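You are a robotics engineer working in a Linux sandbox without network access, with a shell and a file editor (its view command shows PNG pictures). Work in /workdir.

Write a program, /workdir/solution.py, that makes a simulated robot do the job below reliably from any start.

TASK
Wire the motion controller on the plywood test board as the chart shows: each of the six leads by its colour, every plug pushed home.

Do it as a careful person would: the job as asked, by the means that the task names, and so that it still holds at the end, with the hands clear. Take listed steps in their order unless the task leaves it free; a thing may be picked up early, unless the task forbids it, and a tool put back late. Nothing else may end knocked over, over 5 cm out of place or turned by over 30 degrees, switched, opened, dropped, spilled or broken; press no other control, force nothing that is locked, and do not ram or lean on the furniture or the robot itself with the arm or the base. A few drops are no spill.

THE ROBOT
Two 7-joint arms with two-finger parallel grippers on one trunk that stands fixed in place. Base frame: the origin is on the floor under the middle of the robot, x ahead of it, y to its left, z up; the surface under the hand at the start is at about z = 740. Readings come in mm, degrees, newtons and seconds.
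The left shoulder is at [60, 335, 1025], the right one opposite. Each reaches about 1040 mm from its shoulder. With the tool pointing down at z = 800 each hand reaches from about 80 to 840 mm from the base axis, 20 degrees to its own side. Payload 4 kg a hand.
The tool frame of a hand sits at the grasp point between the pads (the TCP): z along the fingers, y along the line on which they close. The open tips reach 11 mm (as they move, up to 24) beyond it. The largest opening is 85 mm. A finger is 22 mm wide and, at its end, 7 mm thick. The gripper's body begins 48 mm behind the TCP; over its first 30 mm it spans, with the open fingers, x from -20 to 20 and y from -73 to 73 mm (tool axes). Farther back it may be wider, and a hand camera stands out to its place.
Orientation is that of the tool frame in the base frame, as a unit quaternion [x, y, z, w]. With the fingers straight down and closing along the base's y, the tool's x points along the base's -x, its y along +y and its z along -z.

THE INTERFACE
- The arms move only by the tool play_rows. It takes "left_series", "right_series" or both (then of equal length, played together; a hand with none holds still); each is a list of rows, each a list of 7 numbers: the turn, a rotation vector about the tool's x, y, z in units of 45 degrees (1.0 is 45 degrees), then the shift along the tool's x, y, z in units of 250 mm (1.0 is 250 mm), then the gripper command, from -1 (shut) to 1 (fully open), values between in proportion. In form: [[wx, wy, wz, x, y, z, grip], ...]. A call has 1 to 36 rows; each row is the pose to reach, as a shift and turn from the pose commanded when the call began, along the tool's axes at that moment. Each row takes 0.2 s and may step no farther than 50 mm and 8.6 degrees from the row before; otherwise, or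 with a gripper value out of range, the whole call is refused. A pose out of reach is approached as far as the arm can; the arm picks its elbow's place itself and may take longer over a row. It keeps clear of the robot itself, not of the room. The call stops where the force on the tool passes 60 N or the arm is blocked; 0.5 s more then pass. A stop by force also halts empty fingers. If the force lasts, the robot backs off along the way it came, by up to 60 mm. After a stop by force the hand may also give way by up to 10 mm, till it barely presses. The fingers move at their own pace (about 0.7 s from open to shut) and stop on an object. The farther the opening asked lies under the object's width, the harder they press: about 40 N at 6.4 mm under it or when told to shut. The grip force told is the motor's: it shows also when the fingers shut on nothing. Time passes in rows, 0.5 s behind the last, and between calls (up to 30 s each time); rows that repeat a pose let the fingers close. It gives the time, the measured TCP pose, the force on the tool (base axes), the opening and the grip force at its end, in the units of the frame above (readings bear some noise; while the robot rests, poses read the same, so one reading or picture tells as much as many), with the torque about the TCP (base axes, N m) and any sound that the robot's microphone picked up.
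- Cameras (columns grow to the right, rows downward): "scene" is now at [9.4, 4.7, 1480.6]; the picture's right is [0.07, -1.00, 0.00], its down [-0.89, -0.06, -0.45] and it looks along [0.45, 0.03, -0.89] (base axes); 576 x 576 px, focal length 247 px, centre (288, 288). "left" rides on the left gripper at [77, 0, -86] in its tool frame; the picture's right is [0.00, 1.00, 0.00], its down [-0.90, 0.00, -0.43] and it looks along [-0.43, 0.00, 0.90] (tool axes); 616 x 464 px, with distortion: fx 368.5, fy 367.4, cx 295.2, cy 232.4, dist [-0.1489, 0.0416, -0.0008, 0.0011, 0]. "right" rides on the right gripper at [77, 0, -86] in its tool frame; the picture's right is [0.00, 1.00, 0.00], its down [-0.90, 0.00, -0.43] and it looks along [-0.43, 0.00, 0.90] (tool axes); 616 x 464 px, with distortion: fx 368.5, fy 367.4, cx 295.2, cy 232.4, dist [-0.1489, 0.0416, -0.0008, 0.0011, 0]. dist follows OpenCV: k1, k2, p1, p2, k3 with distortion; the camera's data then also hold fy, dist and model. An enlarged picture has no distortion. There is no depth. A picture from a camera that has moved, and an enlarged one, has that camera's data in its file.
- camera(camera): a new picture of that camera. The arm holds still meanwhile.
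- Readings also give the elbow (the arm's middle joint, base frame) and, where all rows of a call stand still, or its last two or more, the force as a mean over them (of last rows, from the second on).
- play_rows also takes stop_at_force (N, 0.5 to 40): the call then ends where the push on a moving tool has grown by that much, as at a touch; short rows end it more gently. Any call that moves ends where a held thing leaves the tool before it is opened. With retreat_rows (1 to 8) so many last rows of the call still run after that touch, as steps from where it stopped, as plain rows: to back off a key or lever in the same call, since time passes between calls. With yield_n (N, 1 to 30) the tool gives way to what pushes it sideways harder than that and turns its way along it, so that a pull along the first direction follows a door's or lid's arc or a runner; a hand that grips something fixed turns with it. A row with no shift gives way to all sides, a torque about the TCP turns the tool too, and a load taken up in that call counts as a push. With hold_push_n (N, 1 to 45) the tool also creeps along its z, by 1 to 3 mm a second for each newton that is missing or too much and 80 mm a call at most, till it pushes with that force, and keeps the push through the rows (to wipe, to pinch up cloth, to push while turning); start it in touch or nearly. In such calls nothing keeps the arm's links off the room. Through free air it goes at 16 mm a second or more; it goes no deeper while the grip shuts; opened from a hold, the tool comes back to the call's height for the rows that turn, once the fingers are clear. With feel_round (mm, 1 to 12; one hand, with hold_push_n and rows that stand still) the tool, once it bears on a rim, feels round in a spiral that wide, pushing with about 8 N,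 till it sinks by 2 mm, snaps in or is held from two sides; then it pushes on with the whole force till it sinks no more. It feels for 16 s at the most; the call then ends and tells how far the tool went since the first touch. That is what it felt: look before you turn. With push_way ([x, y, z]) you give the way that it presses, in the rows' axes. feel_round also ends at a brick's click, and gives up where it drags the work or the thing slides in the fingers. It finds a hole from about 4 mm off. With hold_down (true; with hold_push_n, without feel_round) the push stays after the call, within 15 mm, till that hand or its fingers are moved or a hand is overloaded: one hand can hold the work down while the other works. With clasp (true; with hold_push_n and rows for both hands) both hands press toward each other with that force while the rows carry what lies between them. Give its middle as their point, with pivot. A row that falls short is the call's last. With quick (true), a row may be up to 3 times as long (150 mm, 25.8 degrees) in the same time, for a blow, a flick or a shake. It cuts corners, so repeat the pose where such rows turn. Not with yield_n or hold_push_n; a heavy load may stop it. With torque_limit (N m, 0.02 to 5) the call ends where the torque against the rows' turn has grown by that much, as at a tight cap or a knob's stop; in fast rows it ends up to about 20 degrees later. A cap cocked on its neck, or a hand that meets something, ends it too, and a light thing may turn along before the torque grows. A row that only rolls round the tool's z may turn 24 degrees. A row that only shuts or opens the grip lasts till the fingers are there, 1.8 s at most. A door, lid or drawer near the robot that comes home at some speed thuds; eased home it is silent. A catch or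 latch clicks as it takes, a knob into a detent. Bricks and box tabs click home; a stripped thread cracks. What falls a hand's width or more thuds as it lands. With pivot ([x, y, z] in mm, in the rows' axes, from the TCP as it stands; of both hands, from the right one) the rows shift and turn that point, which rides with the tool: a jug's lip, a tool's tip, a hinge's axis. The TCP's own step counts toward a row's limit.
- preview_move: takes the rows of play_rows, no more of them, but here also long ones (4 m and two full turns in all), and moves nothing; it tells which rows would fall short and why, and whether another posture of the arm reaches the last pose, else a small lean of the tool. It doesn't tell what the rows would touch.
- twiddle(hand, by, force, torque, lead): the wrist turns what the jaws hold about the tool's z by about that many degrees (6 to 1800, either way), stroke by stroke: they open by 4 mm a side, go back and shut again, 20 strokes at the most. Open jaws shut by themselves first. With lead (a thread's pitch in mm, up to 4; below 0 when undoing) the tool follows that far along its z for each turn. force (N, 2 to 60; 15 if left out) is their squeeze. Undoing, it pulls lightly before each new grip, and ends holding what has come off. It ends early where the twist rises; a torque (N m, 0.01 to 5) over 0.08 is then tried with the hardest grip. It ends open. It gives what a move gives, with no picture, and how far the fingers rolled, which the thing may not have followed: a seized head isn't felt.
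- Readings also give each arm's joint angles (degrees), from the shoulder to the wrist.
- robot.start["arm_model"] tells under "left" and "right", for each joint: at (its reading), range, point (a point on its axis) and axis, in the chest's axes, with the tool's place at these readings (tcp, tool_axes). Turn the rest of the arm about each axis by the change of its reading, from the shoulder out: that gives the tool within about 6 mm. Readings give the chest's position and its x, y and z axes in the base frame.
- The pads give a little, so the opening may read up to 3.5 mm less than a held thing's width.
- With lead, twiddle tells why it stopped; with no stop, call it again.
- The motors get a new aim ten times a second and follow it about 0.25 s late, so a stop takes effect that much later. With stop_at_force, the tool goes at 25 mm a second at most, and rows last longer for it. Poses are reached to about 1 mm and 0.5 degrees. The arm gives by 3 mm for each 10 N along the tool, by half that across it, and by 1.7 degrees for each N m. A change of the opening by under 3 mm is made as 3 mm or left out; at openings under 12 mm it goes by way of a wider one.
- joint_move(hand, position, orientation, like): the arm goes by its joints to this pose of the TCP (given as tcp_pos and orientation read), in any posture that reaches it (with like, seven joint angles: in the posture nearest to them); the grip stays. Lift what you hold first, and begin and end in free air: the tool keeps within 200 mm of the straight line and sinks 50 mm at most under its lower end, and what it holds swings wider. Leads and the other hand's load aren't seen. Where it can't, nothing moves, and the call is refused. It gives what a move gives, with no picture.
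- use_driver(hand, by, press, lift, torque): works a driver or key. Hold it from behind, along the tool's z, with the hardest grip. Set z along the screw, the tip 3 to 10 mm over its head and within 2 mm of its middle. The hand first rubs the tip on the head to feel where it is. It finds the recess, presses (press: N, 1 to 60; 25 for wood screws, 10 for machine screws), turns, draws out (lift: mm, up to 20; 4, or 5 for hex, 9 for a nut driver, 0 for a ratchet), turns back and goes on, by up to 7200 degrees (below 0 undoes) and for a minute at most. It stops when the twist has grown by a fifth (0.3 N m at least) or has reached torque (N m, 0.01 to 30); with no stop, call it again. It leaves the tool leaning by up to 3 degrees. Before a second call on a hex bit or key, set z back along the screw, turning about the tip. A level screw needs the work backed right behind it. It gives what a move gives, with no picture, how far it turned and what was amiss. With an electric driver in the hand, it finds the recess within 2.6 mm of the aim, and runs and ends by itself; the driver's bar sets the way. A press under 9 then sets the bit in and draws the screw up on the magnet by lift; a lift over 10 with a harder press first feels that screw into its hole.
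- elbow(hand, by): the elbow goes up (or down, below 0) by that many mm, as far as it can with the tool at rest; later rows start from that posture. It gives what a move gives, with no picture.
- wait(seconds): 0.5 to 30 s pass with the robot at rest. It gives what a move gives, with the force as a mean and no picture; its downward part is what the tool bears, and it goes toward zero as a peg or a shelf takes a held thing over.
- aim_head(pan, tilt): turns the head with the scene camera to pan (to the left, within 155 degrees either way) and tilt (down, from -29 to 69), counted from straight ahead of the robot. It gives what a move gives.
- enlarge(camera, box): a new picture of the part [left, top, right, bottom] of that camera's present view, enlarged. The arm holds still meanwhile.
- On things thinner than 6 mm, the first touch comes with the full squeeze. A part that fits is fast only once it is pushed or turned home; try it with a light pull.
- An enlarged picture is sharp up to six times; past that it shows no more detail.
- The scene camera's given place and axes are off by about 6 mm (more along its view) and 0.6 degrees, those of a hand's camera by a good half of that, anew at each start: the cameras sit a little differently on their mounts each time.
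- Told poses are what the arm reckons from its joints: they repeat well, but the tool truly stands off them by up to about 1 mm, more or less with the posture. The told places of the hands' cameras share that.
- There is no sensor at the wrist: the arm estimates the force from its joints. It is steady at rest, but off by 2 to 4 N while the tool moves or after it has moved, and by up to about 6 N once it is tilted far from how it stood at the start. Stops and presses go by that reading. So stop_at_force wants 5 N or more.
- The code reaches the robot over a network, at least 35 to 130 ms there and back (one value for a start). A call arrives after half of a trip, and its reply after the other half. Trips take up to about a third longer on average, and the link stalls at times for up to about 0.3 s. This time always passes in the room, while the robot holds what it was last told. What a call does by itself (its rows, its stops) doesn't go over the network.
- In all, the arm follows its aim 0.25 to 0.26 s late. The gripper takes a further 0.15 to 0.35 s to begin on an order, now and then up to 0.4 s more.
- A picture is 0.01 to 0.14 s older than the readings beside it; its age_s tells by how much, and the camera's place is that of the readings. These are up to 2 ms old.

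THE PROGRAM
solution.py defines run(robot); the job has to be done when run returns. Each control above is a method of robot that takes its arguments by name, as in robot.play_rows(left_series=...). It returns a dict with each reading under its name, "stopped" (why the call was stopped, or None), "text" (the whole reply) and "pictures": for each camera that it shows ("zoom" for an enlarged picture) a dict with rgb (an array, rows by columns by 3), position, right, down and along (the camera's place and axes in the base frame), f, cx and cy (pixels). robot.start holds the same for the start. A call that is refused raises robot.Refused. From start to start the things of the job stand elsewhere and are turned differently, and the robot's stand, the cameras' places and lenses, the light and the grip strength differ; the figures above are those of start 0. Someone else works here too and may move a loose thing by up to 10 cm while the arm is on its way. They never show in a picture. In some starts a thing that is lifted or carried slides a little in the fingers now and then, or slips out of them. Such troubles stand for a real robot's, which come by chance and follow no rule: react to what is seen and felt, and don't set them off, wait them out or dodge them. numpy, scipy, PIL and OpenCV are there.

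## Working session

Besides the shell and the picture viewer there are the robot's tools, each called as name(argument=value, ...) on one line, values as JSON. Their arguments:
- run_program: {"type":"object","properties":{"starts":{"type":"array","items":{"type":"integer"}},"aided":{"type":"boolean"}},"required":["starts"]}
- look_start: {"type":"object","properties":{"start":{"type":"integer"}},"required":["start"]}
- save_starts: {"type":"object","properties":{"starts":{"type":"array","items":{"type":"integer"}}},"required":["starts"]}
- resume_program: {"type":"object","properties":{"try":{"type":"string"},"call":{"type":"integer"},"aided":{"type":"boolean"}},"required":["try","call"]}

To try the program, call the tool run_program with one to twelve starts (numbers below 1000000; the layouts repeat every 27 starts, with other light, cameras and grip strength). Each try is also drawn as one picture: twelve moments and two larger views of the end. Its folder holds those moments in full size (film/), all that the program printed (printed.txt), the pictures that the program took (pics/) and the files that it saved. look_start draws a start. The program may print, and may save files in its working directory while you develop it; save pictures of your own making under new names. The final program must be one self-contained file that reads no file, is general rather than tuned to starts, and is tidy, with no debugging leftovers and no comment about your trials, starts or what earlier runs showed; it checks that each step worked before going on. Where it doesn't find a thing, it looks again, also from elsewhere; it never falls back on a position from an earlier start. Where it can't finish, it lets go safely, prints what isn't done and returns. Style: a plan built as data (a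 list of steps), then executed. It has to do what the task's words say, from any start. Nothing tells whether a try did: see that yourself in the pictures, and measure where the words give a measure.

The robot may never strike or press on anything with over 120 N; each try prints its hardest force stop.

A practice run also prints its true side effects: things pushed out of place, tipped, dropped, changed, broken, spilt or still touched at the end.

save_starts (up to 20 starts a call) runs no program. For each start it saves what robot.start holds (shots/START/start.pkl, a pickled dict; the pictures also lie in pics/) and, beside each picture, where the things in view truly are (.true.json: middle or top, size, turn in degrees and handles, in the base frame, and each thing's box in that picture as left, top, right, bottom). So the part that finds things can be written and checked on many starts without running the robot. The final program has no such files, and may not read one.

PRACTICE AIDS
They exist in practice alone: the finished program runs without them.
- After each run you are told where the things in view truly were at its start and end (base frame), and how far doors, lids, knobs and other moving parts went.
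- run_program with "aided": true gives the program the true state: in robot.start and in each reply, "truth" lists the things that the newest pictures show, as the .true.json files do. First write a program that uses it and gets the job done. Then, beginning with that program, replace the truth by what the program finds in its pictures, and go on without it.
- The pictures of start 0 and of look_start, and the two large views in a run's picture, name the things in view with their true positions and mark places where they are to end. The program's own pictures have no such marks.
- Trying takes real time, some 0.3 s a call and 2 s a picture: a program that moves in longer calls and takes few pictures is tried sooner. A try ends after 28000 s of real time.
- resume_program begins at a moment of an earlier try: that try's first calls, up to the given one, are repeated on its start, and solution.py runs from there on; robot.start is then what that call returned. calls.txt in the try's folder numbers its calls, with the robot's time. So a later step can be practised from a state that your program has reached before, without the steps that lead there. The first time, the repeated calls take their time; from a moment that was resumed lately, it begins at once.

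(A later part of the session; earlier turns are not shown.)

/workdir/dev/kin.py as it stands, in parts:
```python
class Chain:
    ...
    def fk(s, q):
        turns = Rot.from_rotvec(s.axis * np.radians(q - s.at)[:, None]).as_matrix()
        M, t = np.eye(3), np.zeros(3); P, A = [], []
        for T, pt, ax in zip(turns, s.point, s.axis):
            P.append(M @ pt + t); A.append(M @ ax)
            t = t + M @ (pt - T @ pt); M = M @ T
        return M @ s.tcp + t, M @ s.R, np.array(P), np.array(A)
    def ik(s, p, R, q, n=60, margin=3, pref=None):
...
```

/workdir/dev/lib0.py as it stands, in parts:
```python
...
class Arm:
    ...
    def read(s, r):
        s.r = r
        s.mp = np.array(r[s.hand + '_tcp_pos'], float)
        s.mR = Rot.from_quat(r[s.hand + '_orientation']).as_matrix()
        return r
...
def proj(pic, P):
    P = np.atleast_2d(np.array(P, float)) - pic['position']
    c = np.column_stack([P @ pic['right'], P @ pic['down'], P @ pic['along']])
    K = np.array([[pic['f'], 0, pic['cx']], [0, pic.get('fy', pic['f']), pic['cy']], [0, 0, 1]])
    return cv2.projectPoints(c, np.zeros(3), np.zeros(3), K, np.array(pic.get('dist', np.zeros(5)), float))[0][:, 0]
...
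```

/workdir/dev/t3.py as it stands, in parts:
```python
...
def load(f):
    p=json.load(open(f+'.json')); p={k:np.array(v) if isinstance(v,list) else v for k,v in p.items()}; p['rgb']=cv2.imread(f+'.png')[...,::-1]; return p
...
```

run_program(starts=[0,27], aided=true)

```text
start 0: the program ran to its end; ended at 48 s after 33 calls; force stops 0; side effects: cw y plug in is still touched; picture: runs/008_start0/film.png
truly, at the start (base frame, mm): red lead middle [602.0, -369.0, 743.0]; red plug middle [575.0, -267.0, 747.0], turned -83.0 degrees; red plug middle [615.0, -264.0, 747.0], turned -76.0 degrees; green lead middle [656.0, 414.0, 743.0]; green plug middle [654.0, 309.0, 747.0], turned -74.0 degrees; green plug middle [694.0, 317.0, 747.0], turned -72.0 degrees; blue lead middle [420.0, -217.0, 743.0]; blue plug middle [440.0, -114.0, 747.0], turned -109.0 degrees; blue plug middle [477.0, -129.0, 747.0], turned -102.0 degrees; yellow lead middle [407.0, 255.0, 743.0]; yellow plug middle [439.0, 154.0, 746.0], turned -57.0 degrees; yellow plug middle [474.0, 173.0, 746.0], turned -48.0 degrees; white lead middle [687.0, -325.0, 743.0]; white plug middle [692.0, -220.0, 746.0], turned -103.0 degrees; white plug middle [731.0, -230.0, 746.0], turned -87.0 degrees; black lead middle [586.0, 416.0, 743.0]
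truly, at the end (base frame, mm): red lead middle [602.0, -369.0, 743.0]; red plug middle [615.0, -264.0, 747.0], turned -76.0 degrees; green lead middle [426.0, 62.0, 1042.0]; green plug middle [435.0, 47.0, 1221.0], turned 108.0 degrees; green plug middle [444.0, 74.0, 862.0], turned 104.0 degrees; blue lead middle [420.0, -217.0, 743.0]; blue plug middle [440.0, -114.0, 747.0], turned -109.0 degrees; blue plug middle [477.0, -129.0, 747.0], turned -102.0 degrees; yellow lead middle [407.0, 255.0, 743.0]; yellow plug middle [439.0, 154.0, 746.0], turned -57.0 degrees; yellow plug middle [474.0, 173.0, 746.0], turned -48.0 degrees; white lead middle [687.0, -325.0, 743.0]; white plug middle [692.0, -220.0, 746.0], turned -103.0 degrees; white plug middle [731.0, -230.0, 746.0], turned -87.0 degrees; black lead middle [574.0, 416.0, 743.0]; black plug middle [579.0, 313.0, 746.0], turned -105.0 degrees
   like [ -9.6  22.9 -33.5 108.4 -28.1  43.3 -91.3]
jm t 14.1 p [430.2 -55.5 968.8] err [ 0.2  0.  -0.5] F [-1.9, -1.8, 0.1] w 85.1 0.0 None []
   like [ -8.4  50.4 -16.5  70.1   8.9  60.   75.6]
jm t 19.8 p [654.  304.8 835.9] err [-0.6  0.1 -0.5] F [-1.1, -0.9, -0.5] w 31.9 0.0 None []
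touch t 22.4 p [654.3 304.4 764.1] err [-0.3 -0.3  1.7] F [-2.0, -1.4, 2.5] w 31.9 0.1 None []
shut t 24.9 p [654.6 304.7 765. ] err [ 0.3  0.3 -0.1] F [-1.3, -0.3, -0.3] w 14.3 39.8 None []
(array([ 2.5,  0. , 19.1]), array([[ 1. ,  0. ,  0.1],
       [ 0. , -1. ,  0. ],
       [ 0.1, -0. , -1. ]]))
lift t 28.8 p [ 600.4  300.2 1179.7] err [ 0.4  0.2 -0.3] F [-2.2, 0.3, 0.0] w 14.0 40.1 None []
hang t 33.4 p [ 430.1   60.5 1229.7] err [ 0.1  0.5 -0.3] F [-2.6, 1.7, -3.4] w 14.0 40.1 None []
[([435.0, 47.0, 1221.0], 108.0, 158, [1196.0, 1246.0]), ([398.0, 84.0, 863.0], 106.0, 6, [838.0, 888.0])]
[([435.0, 46.0, 1221.0], 108.0, 158, [1196.0, 1246.0]), ([387.0, 99.0, 867.0], 107.0, 9, [841.0, 892.0])]
[([435.0, 46.0, 1221.0], 108.0, 158, [1196.0, 1246.0]), ([394.0, 102.0, 866.0], 108.0, 9, [841.0, 891.0])]
[([435.0, 47.0, 1221.0], 108.0, 157, [1196.0, 1246.0]), ([424.0, 85.0, 862.0], 107.0, 2, [838.0, 887.0])]
[([435.0, 47.0, 1221.0], 108.0, 157, [1196.0, 1246.0]), ([451.0, 44.0, 862.0], 102.0, 8, [837.0, 887.0])]
[([435.0, 47.0, 1221.0], 108.0, 157, [1196.0, 1246.0]), ([426.0, 58.0, 861.0], 104.0, 3, [836.0, 885.0])]
[([435.0, 47.0, 1221.0], 108.0, 157, [1196.0, 1246.0]), ([447.0, 69.0, 862.0], 105.0, 4, [837.0, 887.0])]
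[([435.0, 47.0, 1221.0], 108.0, 157, [1196.0, 1246.0]), ([462.0, 61.0, 863.0], 103.0, 8, [838.0, 889.0])]
   like [  4.4  29.9 -24.7 102.4 -29.7  39.  -93.2]
jm t 41.2 p [462.1   1.2 936.7] err [ 0.1 -0.  -0.1] F [-2.0, -2.2, -0.5] w 85.1 0.1 None []
[([435.0, 47.0, 1221.0], 108.0, 157, [1196.0, 1246.0]), ([437.0, 72.0, 862.0], 105.0, 2, [837.0, 886.0])]
[([435.0, 47.0, 1221.0], 108.0, 157, [1196.0, 1246.0]), ([460.0, 65.0, 863.0], 104.0, 7, [838.0, 888.0])]
   like [  15.1   22.5  -42.1  118.8 -115.1  -23.6  -68.6]
jm t 46.9 p [416.6  24.5 938. ] err [0.2 0.  0.1] F [-2.0, -0.6, 0.5] w 85.1 0.1 None []
[([435.0, 47.0, 1221.0], 108.0, 157, [1196.0, 1246.0]), ([430.0, 32.0, 862.0], 102.0, 8, [837.0, 887.0])]
[([435.0, 47.0, 1221.0], 108.0, 158, [1196.0, 1246.0]), ([437.0, 46.0, 862.0], 103.0, 6, [837.0, 886.0])]

start 27: the program ran to its end; ended at 43 s after 33 calls; force stops 0; side effects: cw y plug in is still touched; picture: runs/008_start27/film.png
truly, at the start (base frame, mm): red lead middle [602.0, -369.0, 743.0]; red plug middle [575.0, -267.0, 747.0], turned -83.0 degrees; red plug middle [615.0, -264.0, 747.0], turned -76.0 degrees; green lead middle [656.0, 414.0, 743.0]; green plug middle [654.0, 309.0, 747.0], turned -74.0 degrees; green plug middle [694.0, 316.0, 747.0], turned -72.0 degrees; blue lead middle [420.0, -217.0, 743.0]; blue plug middle [440.0, -114.0, 747.0], turned -109.0 degrees; blue plug middle [477.0, -129.0, 747.0], turned -102.0 degrees; yellow lead middle [407.0, 255.0, 743.0]; yellow plug middle [439.0, 154.0, 746.0], turned -57.0 degrees; yellow plug middle [474.0, 173.0, 746.0], turned -48.0 degrees; white lead middle [687.0, -325.0, 743.0]; white plug middle [692.0, -220.0, 746.0], turned -103.0 degrees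; white plug middle [731.0, -230.0, 746.0], turned -87.0 degrees; black lead middle [586.0, 416.0, 743.0]
truly, at the end (base frame, mm): red lead middle [602.0, -369.0, 743.0]; red plug middle [575.0, -267.0, 747.0], turned -83.0 degrees; red plug middle [615.0, -264.0, 747.0], turned -76.0 degrees; green lead middle [426.0, 62.0, 1041.0]; green plug middle [434.0, 46.0, 1220.0], turned 107.0 degrees; green plug middle [446.0, 73.0, 861.0], turned 104.0 degrees; blue lead middle [420.0, -217.0, 743.0]; blue plug middle [440.0, -114.0, 747.0], turned -109.0 degrees; blue plug middle [477.0, -129.0, 747.0], turned -102.0 degrees; yellow lead middle [407.0, 255.0, 743.0]; yellow plug middle [439.0, 154.0, 746.0], turned -57.0 degrees; yellow plug middle [474.0, 173.0, 746.0], turned -48.0 degrees; white lead middle [687.0, -325.0, 743.0]; white plug middle [692.0, -220.0, 746.0], turned -103.0 degrees; white plug middle [731.0, -230.0, 746.0], turned -87.0 degrees; black lead middle [583.0, 417.0, 743.0]
   like [  0.2  20.6 -20.  108.7 144.6 -46.2  95.3]
jm t 9.4 p [429.9 -55.4 969.1] err [-0.1  0.1 -0.2] F [-0.6, -1.8, 0.4] w 85.0 0.1 None []
   like [ -9.3  50.7 -18.5  70.2  10.7  60.1  74.4]
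jm t 15.2 p [654.8 305.  835.8] err [ 0.2  0.3 -0.6] F [0.9, 0.3, 2.0] w 31.5 0.1 None []
touch t 17.8 p [654.6 305.2 764.3] err [0.  0.5 1.9] F [-1.0, 0.9, 5.3] w 31.5 0.4 None []
shut t 20.1 p [654.7 305.4 765.3] err [0.1 0.2 0. ] F [0.3, 0.5, 1.4] w 14.0 24.5 None []
(array([ 3.2, -0. , 19.2]), array([[ 1. ,  0. ,  0.1],
       [ 0. , -1. ,  0. ],
       [ 0.1, -0. , -1. ]]))
lift t 24.1 p [ 599.3  300.1 1180. ] err [-0.7  0.1  0. ] F [0.9, 1.3, -0.2] w 14.0 24.7 None []
hang t 28.8 p [ 429.6   60.5 1230.1] err [-0.4  0.5  0.1] F [3.3, 0.1, 2.2] w 14.0 24.2 None []
[([434.0, 46.0, 1220.0], 107.0, 158, [1195.0, 1245.0]), ([383.0, 97.0, 865.0], 107.0, 10, [840.0, 891.0])]
[([434.0, 46.0, 1220.0], 107.0, 158, [1195.0, 1245.0]), ([389.0, 100.0, 865.0], 108.0, 9, [840.0, 890.0])]
[([434.0, 46.0, 1220.0], 107.0, 158, [1195.0, 1245.0]), ([427.0, 78.0, 860.0], 106.0, 1, [836.0, 884.0])]
[([434.0, 46.0, 1220.0], 107.0, 158, [1195.0, 1245.0]), ([473.0, 44.0, 863.0], 102.0, 12, [838.0, 889.0])]
[([434.0, 46.0, 1220.0], 107.0, 158, [1195.0, 1245.0]), ([403.0, 74.0, 861.0], 105.0, 4, [836.0, 885.0])]
[([434.0, 46.0, 1220.0], 107.0, 158, [1195.0, 1245.0]), ([392.0, 86.0, 863.0], 106.0, 7, [838.0, 888.0])]
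[([434.0, 46.0, 1220.0], 107.0, 158, [1195.0, 1245.0]), ([475.0, 46.0, 864.0], 101.0, 12, [838.0, 890.0])]
[([434.0, 46.0, 1220.0], 107.0, 158, [1195.0, 1245.0]), ([466.0, 45.0, 863.0], 101.0, 10, [837.0, 888.0])]
   like [  5.6  28.9 -19.8 102.8 146.5 -41.4  91.9]
jm t 36.5 p [466.2 -14.2 936.6] err [ 0.2  0.6 -0.2] F [-1.9, -1.9, -0.7] w 85.0 0.1 None []
[([434.0, 47.0, 1220.0], 107.0, 158, [1195.0, 1245.0]), ([413.0, 74.0, 860.0], 105.0, 2, [836.0, 885.0])]
[([434.0, 47.0, 1220.0], 107.0, 158, [1195.0, 1245.0]), ([460.0, 58.0, 862.0], 103.0, 8, [836.0, 887.0])]
   like [  6.3  24.2 -51.  120.   69.4  25.9 109.5]
jm t 41.9 p [420.3   8.  937.4] err [-0.1 -0.5 -0.5] F [-0.2, -2.3, 2.2] w 85.0 0.0 None []
[([434.0, 46.0, 1220.0], 107.0, 158, [1195.0, 1245.0]), ([422.0, 42.0, 860.0], 103.0, 6, [835.0, 885.0])]
[([434.0, 46.0, 1220.0], 107.0, 158, [1195.0, 1245.0]), ([429.0, 49.0, 860.0], 103.0, 5, [835.0, 884.0])]
```

```bash
cd /workdir; ls -l --time-style=full-iso runs/00[89]*/calls.txt runs/00[89]*/solution.py
```

```text
-rw-r--r-- 1 agent agent   591 1970-01-01 00:00:00.000000000 +0000 runs/008_start0/calls.txt
-rw-r--r-- 1 agent agent 10202 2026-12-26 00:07:56.968677618 +0000 runs/008_start0/solution.py
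-rw-r--r-- 1 agent agent   590 1970-01-01 00:00:00.000000000 +0000 runs/008_start27/calls.txt
-rw-r--r-- 1 agent agent 10202 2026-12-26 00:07:56.361269993 +0000 runs/008_start27/solution.py
```

```bash
cd /workdir; cat > dev/t4.py <<'E'
exec(open('dev/lib0.py').read()); exec(open('dev/kin.py').read());exec(open('dev/util.py').read())
d=pickle.load(open('shots/0/start.pkl','rb'))
K={h:Chain(d,h) for h in ['left','right']}
def follow(h,q,p,R,n=30):
    p0,R0,_,_=K[h].fk(np.array(q,float)); rv=Rot.from_matrix(R0.T@R).as_rotvec()
    for i in range(1,n+1):
        q,e=K[h].ik(p0+(p-p0)*i/n,R0@Rot.from_rotvec(rv*i/n).as_matrix(),q,margin=0)
    return q
data=[('right',K['right'].at,[-89.8, 7.8, -92.2, 105.9, 8.0, 74.5, 175.4]),
('right',K['right'].at,[4.1,49.5,-35.8,91.3,24.2,58.2,133.2]),
('right',[4.1,49.5,-35.8,91.3,24.2,58.2,133.2],[62,33.8,36.4,134.2,64.5,-13.9,95.8]),
('right',[62,33.8,36.4,134.2,64.5,-13.9,95.8],[-33.2,16.3,-57.8,104.6,14.8,67.2,150.5]),
('right',[-33.2,16.3,-57.8,104.6,14.8,67.2,150.5],[-46,39.6,-81.2,127.6,43.2,26,171.7]),
('left',K['left'].at,[-0.2,47.7,-35,95,24.4,56.5,136.7]),
('left',[-0.2,47.7,-35,95,24.4,56.5,136.7],[-58.1,74.2,-71,141.1,-32.3,-20.6,116.6]),
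('left',[-57.4,89,-62.1,138.8,-21.7,-26.4,121.9],[-109.8,18.3,-113.8,110.3,-37.9,52.2,77.6]),
('left',[-27.3,74.5,-2.6,63,-55.8,79.8,138.7],[21.3,39.3,31.1,91.7,-52.1,67.3,-58.2])]
for h,a,b in data:
    p,R,P,_=K[h].fk(np.array(b,float)); q=follow(h,a,p,R)
    print(h,'from',np.array(a),'\n   real',np.array(b),P[3],'\n   pred',q,K[h].fk(q)[2][3])
for s in range(27):
    d=pickle.load(open(f'shots/{s}/start.pkl','rb')); pic=d['pictures']['scene']
    X,Y=np.meshgrid(np.arange(100,1100,2.),np.arange(-800,800,2.),indexing='ij')
    def ortho(z):
        uv=proj(pic,np.c_[X.ravel(),Y.ravel(),np.full(X.size,z)]).reshape(*X.shape,2).astype('f4'); return cv2.remap(pic['rgb'],uv[...,0],uv[...,1],1).astype(float)
    o=ortho(740); m=(o[...,2]>1.25*o[...,0])&(o[...,2]>o[...,1]*1.05)
    n,l,st,_=cv2.connectedComponentsWithStats(cv2.morphologyEx(m.astype('u1'),cv2.MORPH_OPEN,np.ones((5,5)))); m=l==1+np.argmax(st[1:,4])
    rows=[(X[i,0],Y[0,np.argmax(m[i])]) for i in range(90,250,5) if m[i].any()]
    a=np.array(rows); fit=np.polyfit(a[:,0]-400,a[:,1],1)
    front=[X[np.argmax(m[:,j]),0] for j in (300,400,500)]
    o=ortho(782); t=(o[...,1]>1.3*o[...,0])&(o[...,1]>o[...,2]*0.97)&(o[...,2]>1.2*o[...,0])&(abs(Y)<350)&(X<700)
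    n,l,st,_=cv2.connectedComponentsWithStats(cv2.morphologyEx(t.astype('u1'),cv2.MORPH_OPEN,np.ones((3,3)))); t=l==1+np.argmax(st[1:,4])
    r=cv2.minAreaRect(np.c_[X[t],Y[t]].astype('f4'))
    print(s,'wall@400',round(fit[1]),'slope',round(math.degrees(fit[0]),1),'front',front,'ctl',np.array(r[0]),np.array(r[1]),round(r[2],1),'elbowR',d['right_elbow'],'head',d['head pan, tilt'])
E
python3 dev/t4.py
```

```text
right from [ -8.6  17.9 -44.6  85.2  12.5  82.1 143.6] 
   real [-89.8   7.8 -92.2 105.9   8.   74.5 175.4] [  48.1 -380.8 1442.3] 
   pred [-89.6   8.1 -92.3 105.9   8.3  74.5 175. ] [  48.3 -382.9 1442.1]
right from [ -8.6  17.9 -44.6  85.2  12.5  82.1 143.6] 
   real [  4.1  49.5 -35.8  91.3  24.2  58.2 133.2] [ 377.1 -313.9 1300.7] 
   pred [  4.4  49.3 -35.2  91.3  23.7  58.  133.6] [ 376.  -312.1 1301.8]
right from [  4.1  49.5 -35.8  91.3  24.2  58.2 133.2] 
   real [ 62.   33.8  36.4 134.2  64.5 -13.9  95.8] [ 177.1 -123.7 1372.2] 
   pred [ 59.3  32.9  32.5 134.1  59.7 -11.8 100.8] [ 183.6 -134.4 1376.1]
right from [ 62.   33.8  36.4 134.2  64.5 -13.9  95.8] 
   real [-33.2  16.3 -57.8 104.6  14.8  67.2 150.5] [ 149.8 -398.8 1430. ] 
   pred [-27.5  13.9 -49.3 104.8  11.3  66.4 154.3] [ 142.  -381.2 1434.2]
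right from [-33.2  16.3 -57.8 104.6  14.8  67.2 150.5] 
   real [-46.   39.6 -81.2 127.6  43.2  26.  171.7] [ 235.1 -526.9 1352.9] 
   pred [-45.7  38.2 -79.7 127.6  39.9  24.8 175. ] [ 230.5 -520.3 1359. ]
left from [ -3.   30.6 -39.8  75.1  19.4  80.9 144.3] 
   real [ -0.2  47.7 -35.   95.   24.4  56.5 136.7] [ 368.6  337.6 1310.4] 
   pred [  0.1  47.5 -34.5  95.   23.9  56.4 137.1] [ 367.9  336.  1311.3]
left from [ -0.2  47.7 -35.   95.   24.4  56.5 136.7] 
   real [-58.1  74.2 -71.  141.1 -32.3 -20.6 116.6] [ 264.8  677.4 1144.9] 
   pred [-57.9  73.7 -70.5 141.1 -30.6 -20.2 114.8] [ 265.2  675.9 1148.6]
left from [-57.4  89.  -62.1 138.8 -21.7 -26.4 121.9] 
   real [-109.8   18.3 -113.8  110.3  -37.9   52.2   77.6] [   3.6  444.2 1425.9] 
   pred [-110.5   17.9 -113.9  110.3  -38.5   52.6   78.2] [   3.2  441.  1426.7]
left from [-27.3  74.5  -2.6  63.  -55.8  79.8 138.7] 
   real [ 21.3  39.3  31.1  91.7 -52.1  67.3 -58.2] [ 312.9  238.2 1348. ] 
   pred [ 20.7  39.1  30.1  91.7 -51.6  66.9 -58.6] [ 312.8  241.  1349. ]
0 wall@400 -571 slope 0.7 front [np.float64(192.0), np.float64(192.0), np.float64(192.0)] ctl [540.  38.] [244.  64.] 90.0 elbowR [182.0, -356.0, 1427.1] head [4.2, 63.2]
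1 wall@400 -598 slope 0.2 front [np.float64(234.0), np.float64(234.0), np.float64(234.0)] ctl [592.  29.] [250.  72.] 90.0 elbowR [246.8, -388.0, 1398.0] head [-2.8, 55.8]
2 wall@400 -479 slope 0.5 front [np.float64(194.0), np.float64(192.0), np.float64(200.0)] ctl [544.7 137.9] [ 63.8 244.5] 0.6 elbowR [200.0, -318.0, 1420.9] head [12.2, 47.4]
3 wall@400 -637 slope -8.4 front [np.float64(272.0), np.float64(100.0), np.float64(100.0)] ctl [691.  284.6] [127.1  26.4] 78.9 elbowR [191.0, -203.0, 1404.0] head [-0.6, 48.2]
4 wall@400 -483 slope 1.1 front [np.float64(204.0), np.float64(386.0), np.float64(362.0)] ctl [543. 166.] [28. 42.] 90.0 elbowR [263.0, -374.9, 1391.0] head [11.8, 61.1]
5 wall@400 -528 slope -0.0 front [np.float64(186.0), np.float64(190.0), np.float64(192.0)] ctl [531.  71.] [234.  58.] 90.0 elbowR [178.0, -338.0, 1429.0] head [9.0, 59.6]
6 wall@400 -574 slope 0.1 front [np.float64(188.0), np.float64(190.0), np.float64(192.0)] ctl [533.  25.] [238.  62.] 90.0 elbowR [177.0, -358.0, 1428.0] head [3.1, 54.2]
7 wall@400 -594 slope -0.1 front [np.float64(184.0), np.float64(186.0), np.float64(188.0)] ctl [538.  22.] [244.  64.] 90.0 elbowR [238.0, -439.0, 1390.1] head [6.8, 54.9]
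8 wall@400 -544 slope -0.3 front [np.float64(186.0), np.float64(192.0), np.float64(194.0)] ctl [544.8  75.2] [246.4  67.8] 89.4 elbowR [258.9, -376.0, 1393.0] head [9.0, 56.5]
9 wall@400 -499 slope -0.5 front [np.float64(200.0), np.float64(204.0), np.float64(206.0)] ctl [560. 125.] [250.  68.] 90.0 elbowR [201.1, -335.1, 1421.0] head [6.2, 49.0]
10 wall@400 -318 slope -4.8 front [np.float64(470.0), np.float64(100.0), np.float64(100.0)] ctl [564. 157.] [18. 32.] 90.0 elbowR [254.1, -401.8, 1390.9] head [11.6, 59.1]
11 wall@400 -486 slope 0.1 front [np.float64(202.0), np.float64(288.0), np.float64(212.0)] ctl [553.  122.1] [ 58.7 238. ] 2.6 elbowR [182.9, -324.0, 1426.9] head [9.7, 55.1]
12 wall@400 -498 slope -0.4 front [np.float64(238.0), np.float64(244.0), np.float64(244.0)] ctl [602.2 125.1] [250.1  66.6] 89.4 elbowR [213.2, -293.0, 1415.0] head [8.0, 51.9]
13 wall@400 -474 slope -1.1 front [np.float64(244.0), np.float64(324.0), np.float64(252.0)] ctl [592. 119.] [234.  60.] 90.0 elbowR [159.0, -369.0, 1432.1] head [11.2, 55.5]
14 wall@400 -593 slope 0.2 front [np.float64(200.0), np.float64(200.0), np.float64(200.0)] ctl [552.  26.] [244.  64.] 90.0 elbowR [248.0, -466.9, 1374.9] head [4.9, 59.5]
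15 wall@400 -479 slope 0.1 front [np.float64(244.0), np.float64(248.0), np.float64(248.0)] ctl [598.7 131.1] [242.2  63.8] 89.4 elbowR [198.9, -345.0, 1421.8] head [6.9, 57.3]
16 wall@400 -483 slope -0.4 front [np.float64(246.0), np.float64(252.0), np.float64(254.0)] ctl [602.5 123. ] [242.   63.1] 89.3 elbowR [205.0, -336.9, 1420.2] head [13.2, 44.5]
17 wall@400 -592 slope 1.0 front [np.float64(232.0), np.float64(234.0), np.float64(234.0)] ctl [586.6  25.9] [ 63.6 244.3] 0.6 elbowR [265.0, -391.0, 1387.0] head [2.4, 56.3]
18 wall@400 -521 slope -0.2 front [np.float64(244.0), np.float64(258.0), np.float64(250.0)] ctl [597.  81.] [238.  58.] 90.0 elbowR [250.1, -460.1, 1376.9] head [2.5, 50.1]
19 wall@400 -645 slope 0.5 front [np.float64(206.0), np.float64(206.0), np.float64(208.0)] ctl [554. -30.] [240.  60.] 90.0 elbowR [268.1, -434.1, 1375.9] head [0.5, 51.2]
20 wall@400 -595 slope -1.0 front [np.float64(184.0), np.float64(188.0), np.float64(192.0)] ctl [547.2  25.1] [250.3  66.7] 88.9 elbowR [219.0, -486.2, 1381.9] head [2.5, 54.2]
21 wall@400 -543 slope -0.4 front [np.float64(178.0), np.float64(180.0), np.float64(184.0)] ctl [529.  70.] [ 66. 244.] 0.0 elbowR [212.0, -333.8, 1417.1] head [7.7, 62.2]
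22 wall@400 -503 slope -0.3 front [np.float64(250.0), np.float64(250.0), np.float64(252.0)] ctl [605. 117.] [ 66. 246.] 0.0 elbowR [274.1, -350.1, 1386.0] head [14.3, 42.7]
23 wall@400 -477 slope -0.4 front [np.float64(206.0), np.float64(208.0), np.float64(210.0)] ctl [556. 131.] [238.  60.] 90.0 elbowR [210.8, -329.0, 1418.0] head [12.4, 53.7]
24 wall@400 204 slope 9.7 front [np.float64(100.0), np.float64(100.0), np.float64(396.0)] ctl [630.8 297. ] [ 27.2 129.3] 30.3 elbowR [167.2, -362.0, 1431.0] head [4.7, 54.8]
25 wall@400 -588 slope -0.4 front [np.float64(244.0), np.float64(248.0), np.float64(248.0)] ctl [594.  21.] [238.  60.] 90.0 elbowR [235.0, -467.2, 1382.0] head [2.7, 52.5]
26 wall@400 -582 slope 0.8 front [np.float64(190.0), np.float64(192.0), np.float64(194.0)] ctl [539.  25.] [234.  58.] 90.0 elbowR [180.2, -356.0, 1427.0] head [2.3, 55.6]
```

```bash
cd /workdir; ls; ls dev runs; cat dev/lib0.py dev/kin.py dev/util.py
```

```text
dev
out
pics
runs
shots
solution.py
start0
dev:
ba.py
e1.py
e2.py
e3.py
e4.py
e5.py
e6.py
kin.py
lib0.py
mont.py
pk.py
sheet.py
t1.py
t2.py
t3.py
t4.py
util.py

runs:
003_start0
004_start0
005_start0
006_start0
007_start0
008_start0
008_start27
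import math, time, pickle
import numpy as np, cv2
from scipy.spatial.transform import Rotation as Rot

UP = np.array([0, 0, 1.0])
CAM_AT = np.array([77.0, 0, -86.0])
DOWN = np.diag([-1.0, 1, -1])
def unit(v):
    v = np.asarray(v, float); return v / np.linalg.norm(v)
def rot(axis, deg):
    return Rot.from_rotvec(unit(axis) * math.radians(deg)).as_matrix()
def frame(z, y):
    z = unit(z); y = unit(np.asarray(y, float) - z * np.dot(y, z))
    return np.column_stack([np.cross(y, z), y, z])

class Arm:
    def __init__(s, robot, hand):
        s.robot, s.hand = robot, hand
        s.read(robot.start); s.sync(); s.grip = s.r[hand + '_grip_width']
    def read(s, r):
        s.r = r
        s.mp = np.array(r[s.hand + '_tcp_pos'], float)
        s.mR = Rot.from_quat(r[s.hand + '_orientation']).as_matrix()
        return r
    def sync(s):
        s.p, s.R = s.mp.copy(), s.mR.copy()
    def rows(s, way, step=40, turn=7.5):
        out = []; p0, R0 = s.p, s.R
        for p, R, g in way:
            rv = Rot.from_matrix(R0.T @ R).as_rotvec()
            n = max(1, math.ceil(np.linalg.norm(p - p0) / step), math.ceil(math.degrees(np.linalg.norm(rv)) / turn))
            for i in range(1, n + 1):
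                out.append((p0 + (p - p0) * i / n, R0 @ Rot.from_rotvec(rv * i / n).as_matrix(), g))
            p0, R0 = p, R
        return out
    def enc(s, poses):
        return [[*map(float, Rot.from_matrix(s.R.T @ R).as_rotvec() / (math.pi / 4)), *map(float, s.R.T @ (p - s.p) / 250), float(np.clip(g / 42.5 - 1, -1, 1))] for p, R, g in poses]
    def go(s, p=None, R=None, g=None, step=40, turn=7.5, hold=0, **kw):
        p = s.p if p is None else np.array(p, float); R = s.R if R is None else R; g = s.grip if g is None else g
        poses = s.rows([(p, R, g)], step, turn) + [(p, R, g)] * hold
        s.grip = g
        while poses:
            part, poses = poses[:36], poses[36:]
            r = s.read(s.robot.play_rows(**{s.hand + '_series': s.enc(part)}, **kw))
            if r['stopped'] or kw.get('hold_push_n'):
                s.sync(); print(s.hand, 'stopped', r['stopped']); break
            s.p, s.R = part[-1][0].copy(), part[-1][1].copy()
        return r
def ray(pic, uv):
    uv = np.atleast_2d(np.array(uv, float))
    K = np.array([[pic['f'], 0, pic['cx']], [0, pic.get('fy', pic['f']), pic['cy']], [0, 0, 1]])
    n = cv2.undistortPoints(uv[:, None], K, np.array(pic.get('dist', np.zeros(5)), float))[:, 0]
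    return n[:, :1] * pic['right'] + n[:, 1:] * pic['down'] + pic['along']
def on_plane(pic, uv, z):
    d = ray(pic, uv); return pic['position'] + d * ((z - pic['position'][2]) / d[:, 2:])
def proj(pic, P):
    P = np.atleast_2d(np.array(P, float)) - pic['position']
    c = np.column_stack([P @ pic['right'], P @ pic['down'], P @ pic['along']])
    K = np.array([[pic['f'], 0, pic['cx']], [0, pic.get('fy', pic['f']), pic['cy']], [0, 0, 1]])
    return cv2.projectPoints(c, np.zeros(3), np.zeros(3), K, np.array(pic.get('dist', np.zeros(5)), float))[0][:, 0]
def look_pose(target, dist, along, right):
    along = unit(along); right = unit(np.array(right, float) - along * np.dot(right, along))
    down = np.cross(along, right)
    T = np.column_stack([[0, 1, 0], unit([-.903, 0, -.43]), unit([-.43, 0, .903])])
    R = np.column_stack([right, down, along]) @ T.T
    return np.array(target, float) - along * dist - R @ CAM_AT, R
def keep(name, pic):
    pickle.dump(pic, open(name + '.pkl', 'wb')); return pic
class Chain:
    def __init__(s, start, hand):
        m = start['arm_model'][hand]
        C = np.array(start['chest axes'], float).T; c = np.array(start['chest position'], float)
        s.at = np.array(m['at']); s.lo, s.hi = np.array(m['range']).T
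        s.point = np.array(m['point']) @ C.T + c
        s.axis = np.array([unit(a) for a in m['axis']]) @ C.T
        s.tcp = C @ m['tcp'] + c
        s.R = Rot.from_matrix(C @ np.array(m['tool_axes']).T).as_matrix()
    def fk(s, q):
        turns = Rot.from_rotvec(s.axis * np.radians(q - s.at)[:, None]).as_matrix()
        M, t = np.eye(3), np.zeros(3); P, A = [], []
        for T, pt, ax in zip(turns, s.point, s.axis):
            P.append(M @ pt + t); A.append(M @ ax)
            t = t + M @ (pt - T @ pt); M = M @ T
        return M @ s.tcp + t, M @ s.R, np.array(P), np.array(A)
    def ik(s, p, R, q, n=60, margin=3, pref=None):
        q = np.array(q, float)
        for _ in range(n):
            tp, tR, P, A = s.fk(q)
            e = np.r_[(p - tp) / 200, Rot.from_matrix(R @ tR.T).as_rotvec()]
            if np.linalg.norm(e) < 1e-3: return q, 0.0
            J = np.vstack([np.cross(A, tp - P).T / 200, A.T])
            free = np.ones(7)
            for _ in range(3):
                Jf = J * free
                dq = np.degrees(Jf.T @ np.linalg.solve(Jf @ Jf.T + 2e-3 * np.eye(6), e))
                bad = ((q >= s.hi - margin - 1e-6) & (dq > 0)) | ((q <= s.lo + margin + 1e-6) & (dq < 0))
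                if not bad.any(): break
                free[bad] = 0
            dq *= min(1, 20 / max(1e-9, np.abs(dq).max()))
            q = np.clip(q + dq, s.lo + margin, s.hi - margin)
        return q, float(np.linalg.norm(e))
np.set_printoptions(precision=1, suppress=True, linewidth=200)
def zoom(robot, cam, P, half, name=None, pic=None):
    pic = pic or robot.camera(camera=cam)['pictures'][cam]
    H, W = pic['rgb'].shape[:2]
    u, v = proj(pic, P)[0]; hv = half * H / W
    u = np.clip(u, half, W - half); v = np.clip(v, hv, H - hv)
    r = robot.enlarge(camera=cam, box=[float(u - half), float(v - hv), float(u + half), float(v + hv)])
    if name: keep(name, r['pictures']['zoom'])
    return r
def pickR(dv, a):
    dv = unit(dv); z = dv * math.sin(math.radians(a)) - UP * math.cos(math.radians(a)); x = dv * math.cos(math.radians(a)) + UP * math.sin(math.radians(a))
    return np.column_stack([x, np.cross(z, x), z])
def show(tag, A):
    r = A.r; h = A.hand
    print(tag, 't', r['time_s'], 'p', A.mp, 'err', A.mp - A.p, 'F', r[h + '_ft_force'], 'w', r[h + '_grip_width'], r[h + '_grasp_force'], r['stopped'], [l for l in r['text'].split('\n') if not l.startswith(('left', 'right', 'chest', 'head', 'time'))])
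def best_posture(K, hand, p, R, q0, wall=-575, n=25):
    rng = np.random.default_rng(0); best = None
    for i in range(n):
        seed = q0 + rng.normal(0, 40 if i else 0, 7)
        q, e = K.ik(np.array(p, float), R, np.clip(seed, K.lo + 3, K.hi - 3))
        if e: continue
        P = K.fk(q)[2]
        if P[3][1] < wall + 110 or P[5][1] < wall + 80: continue
        c = np.abs(q - q0).sum() / 100 + (np.maximum(0, 25 - np.minimum(q - K.lo, K.hi - q)) ** 2).sum() / 200 - P[3][2] / 100
        if best is None or c < best[0]: best = (c, q)
    return None if best is None else best[1]
def jgo(A, K, p, R, wall=-575):
    q = best_posture(K, A.hand, p, R, np.array(A.robot_last()[A.hand + '_joint angles']) if hasattr(A, 'robot_last') else np.array(A.r[A.hand + '_joint angles']), wall)
    if q is None: print('no posture', p); return None
    try:
        r = A.read(A.robot.joint_move(hand=A.hand, position=[float(v) for v in p], orientation=[float(v) for v in Rot.from_matrix(R).as_quat()], like=[float(v) for v in q]))
    except A.robot.Refused as e:
        print('refused', e); return None
    A.p, A.R = np.array(p, float), R
    print('   like', q); show('jm', A); return r
B0 = np.array([560.3, 28.4, 782.0]); BR = rot(UP, -0.38)
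SOCK = {k: B0 + BR @ v for k, v in dict(X=(0, 105, 0), Y=(0, 63, 0), Z=(0, 21, 0), LIMIT=(0, -21, 0), PROBE=(0, -63, 0), POWER=(0, -105, 0), ZM=(110, 146, 30), XM=(110, 88, 30), YM=(110, 30, 30), SUPPLY=(104, -32, 6), SENSOR=(108, -92, -2), PLATE=(104, -148, -8)).items()}
def pick(A, K, C, dv, a, half=7.5):
    """C truth centre"""
    dv = unit(dv); R = pickR(dv, a); F = np.array(C, float) + dv * 8.5; F[2] = 740 + half
    corner = F - dv * 13; corner[2] = 741.0
    tcp = corner - 24.5 * R[:, 2] + 11 * R[:, 0]
    if abs(A.grip - 32) > 2: A.go(g=32)
    jgo(A, K, tcp + UP * 70, R)
    A.go(tcp + UP * 4, step=25)
    A.go(tcp - UP * 4, step=2, stop_at_force=6); show('touch', A)
    z0 = A.mp[2]
    A.go(A.mp + UP * 1.0)
    A.go(g=0, hold=1); show('shut', A)
    F[2] = z0 - 24.5 * -R[2, 2] - 11 * R[2, 0] + half
    w = np.cross(UP, dv); F += w * np.dot(A.mp - F, w)
    return A.mR.T @ (F - A.mp), A.mR.T @ np.column_stack([dv, w, UP])
def insert_pose(held, S, n, h):
    Ft, Pt = held; n = unit(n)
    R = np.column_stack([-UP, np.cross(n, -UP), n]) @ Pt.T
    return S + UP * h - R @ Ft, R
def truth(r, name):
    t = r.get('truth', []); t = t['things'] if isinstance(t, dict) else t
    return [(x['centre'], x.get('yaw'), x.get('tilt'), x.get('foot_top_z')) for x in t if x['name'] == name + ' plug']
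def snap(robot, P=(560, 100, 780), half=75, name=None):
    r = robot.enlarge(camera='scene', box=list(map(float, np.r_[proj(snap.pic, P)[0] - half, proj(snap.pic, P)[0] + half])))
    if name: print('   truth', truth(r, name))
    return r
```

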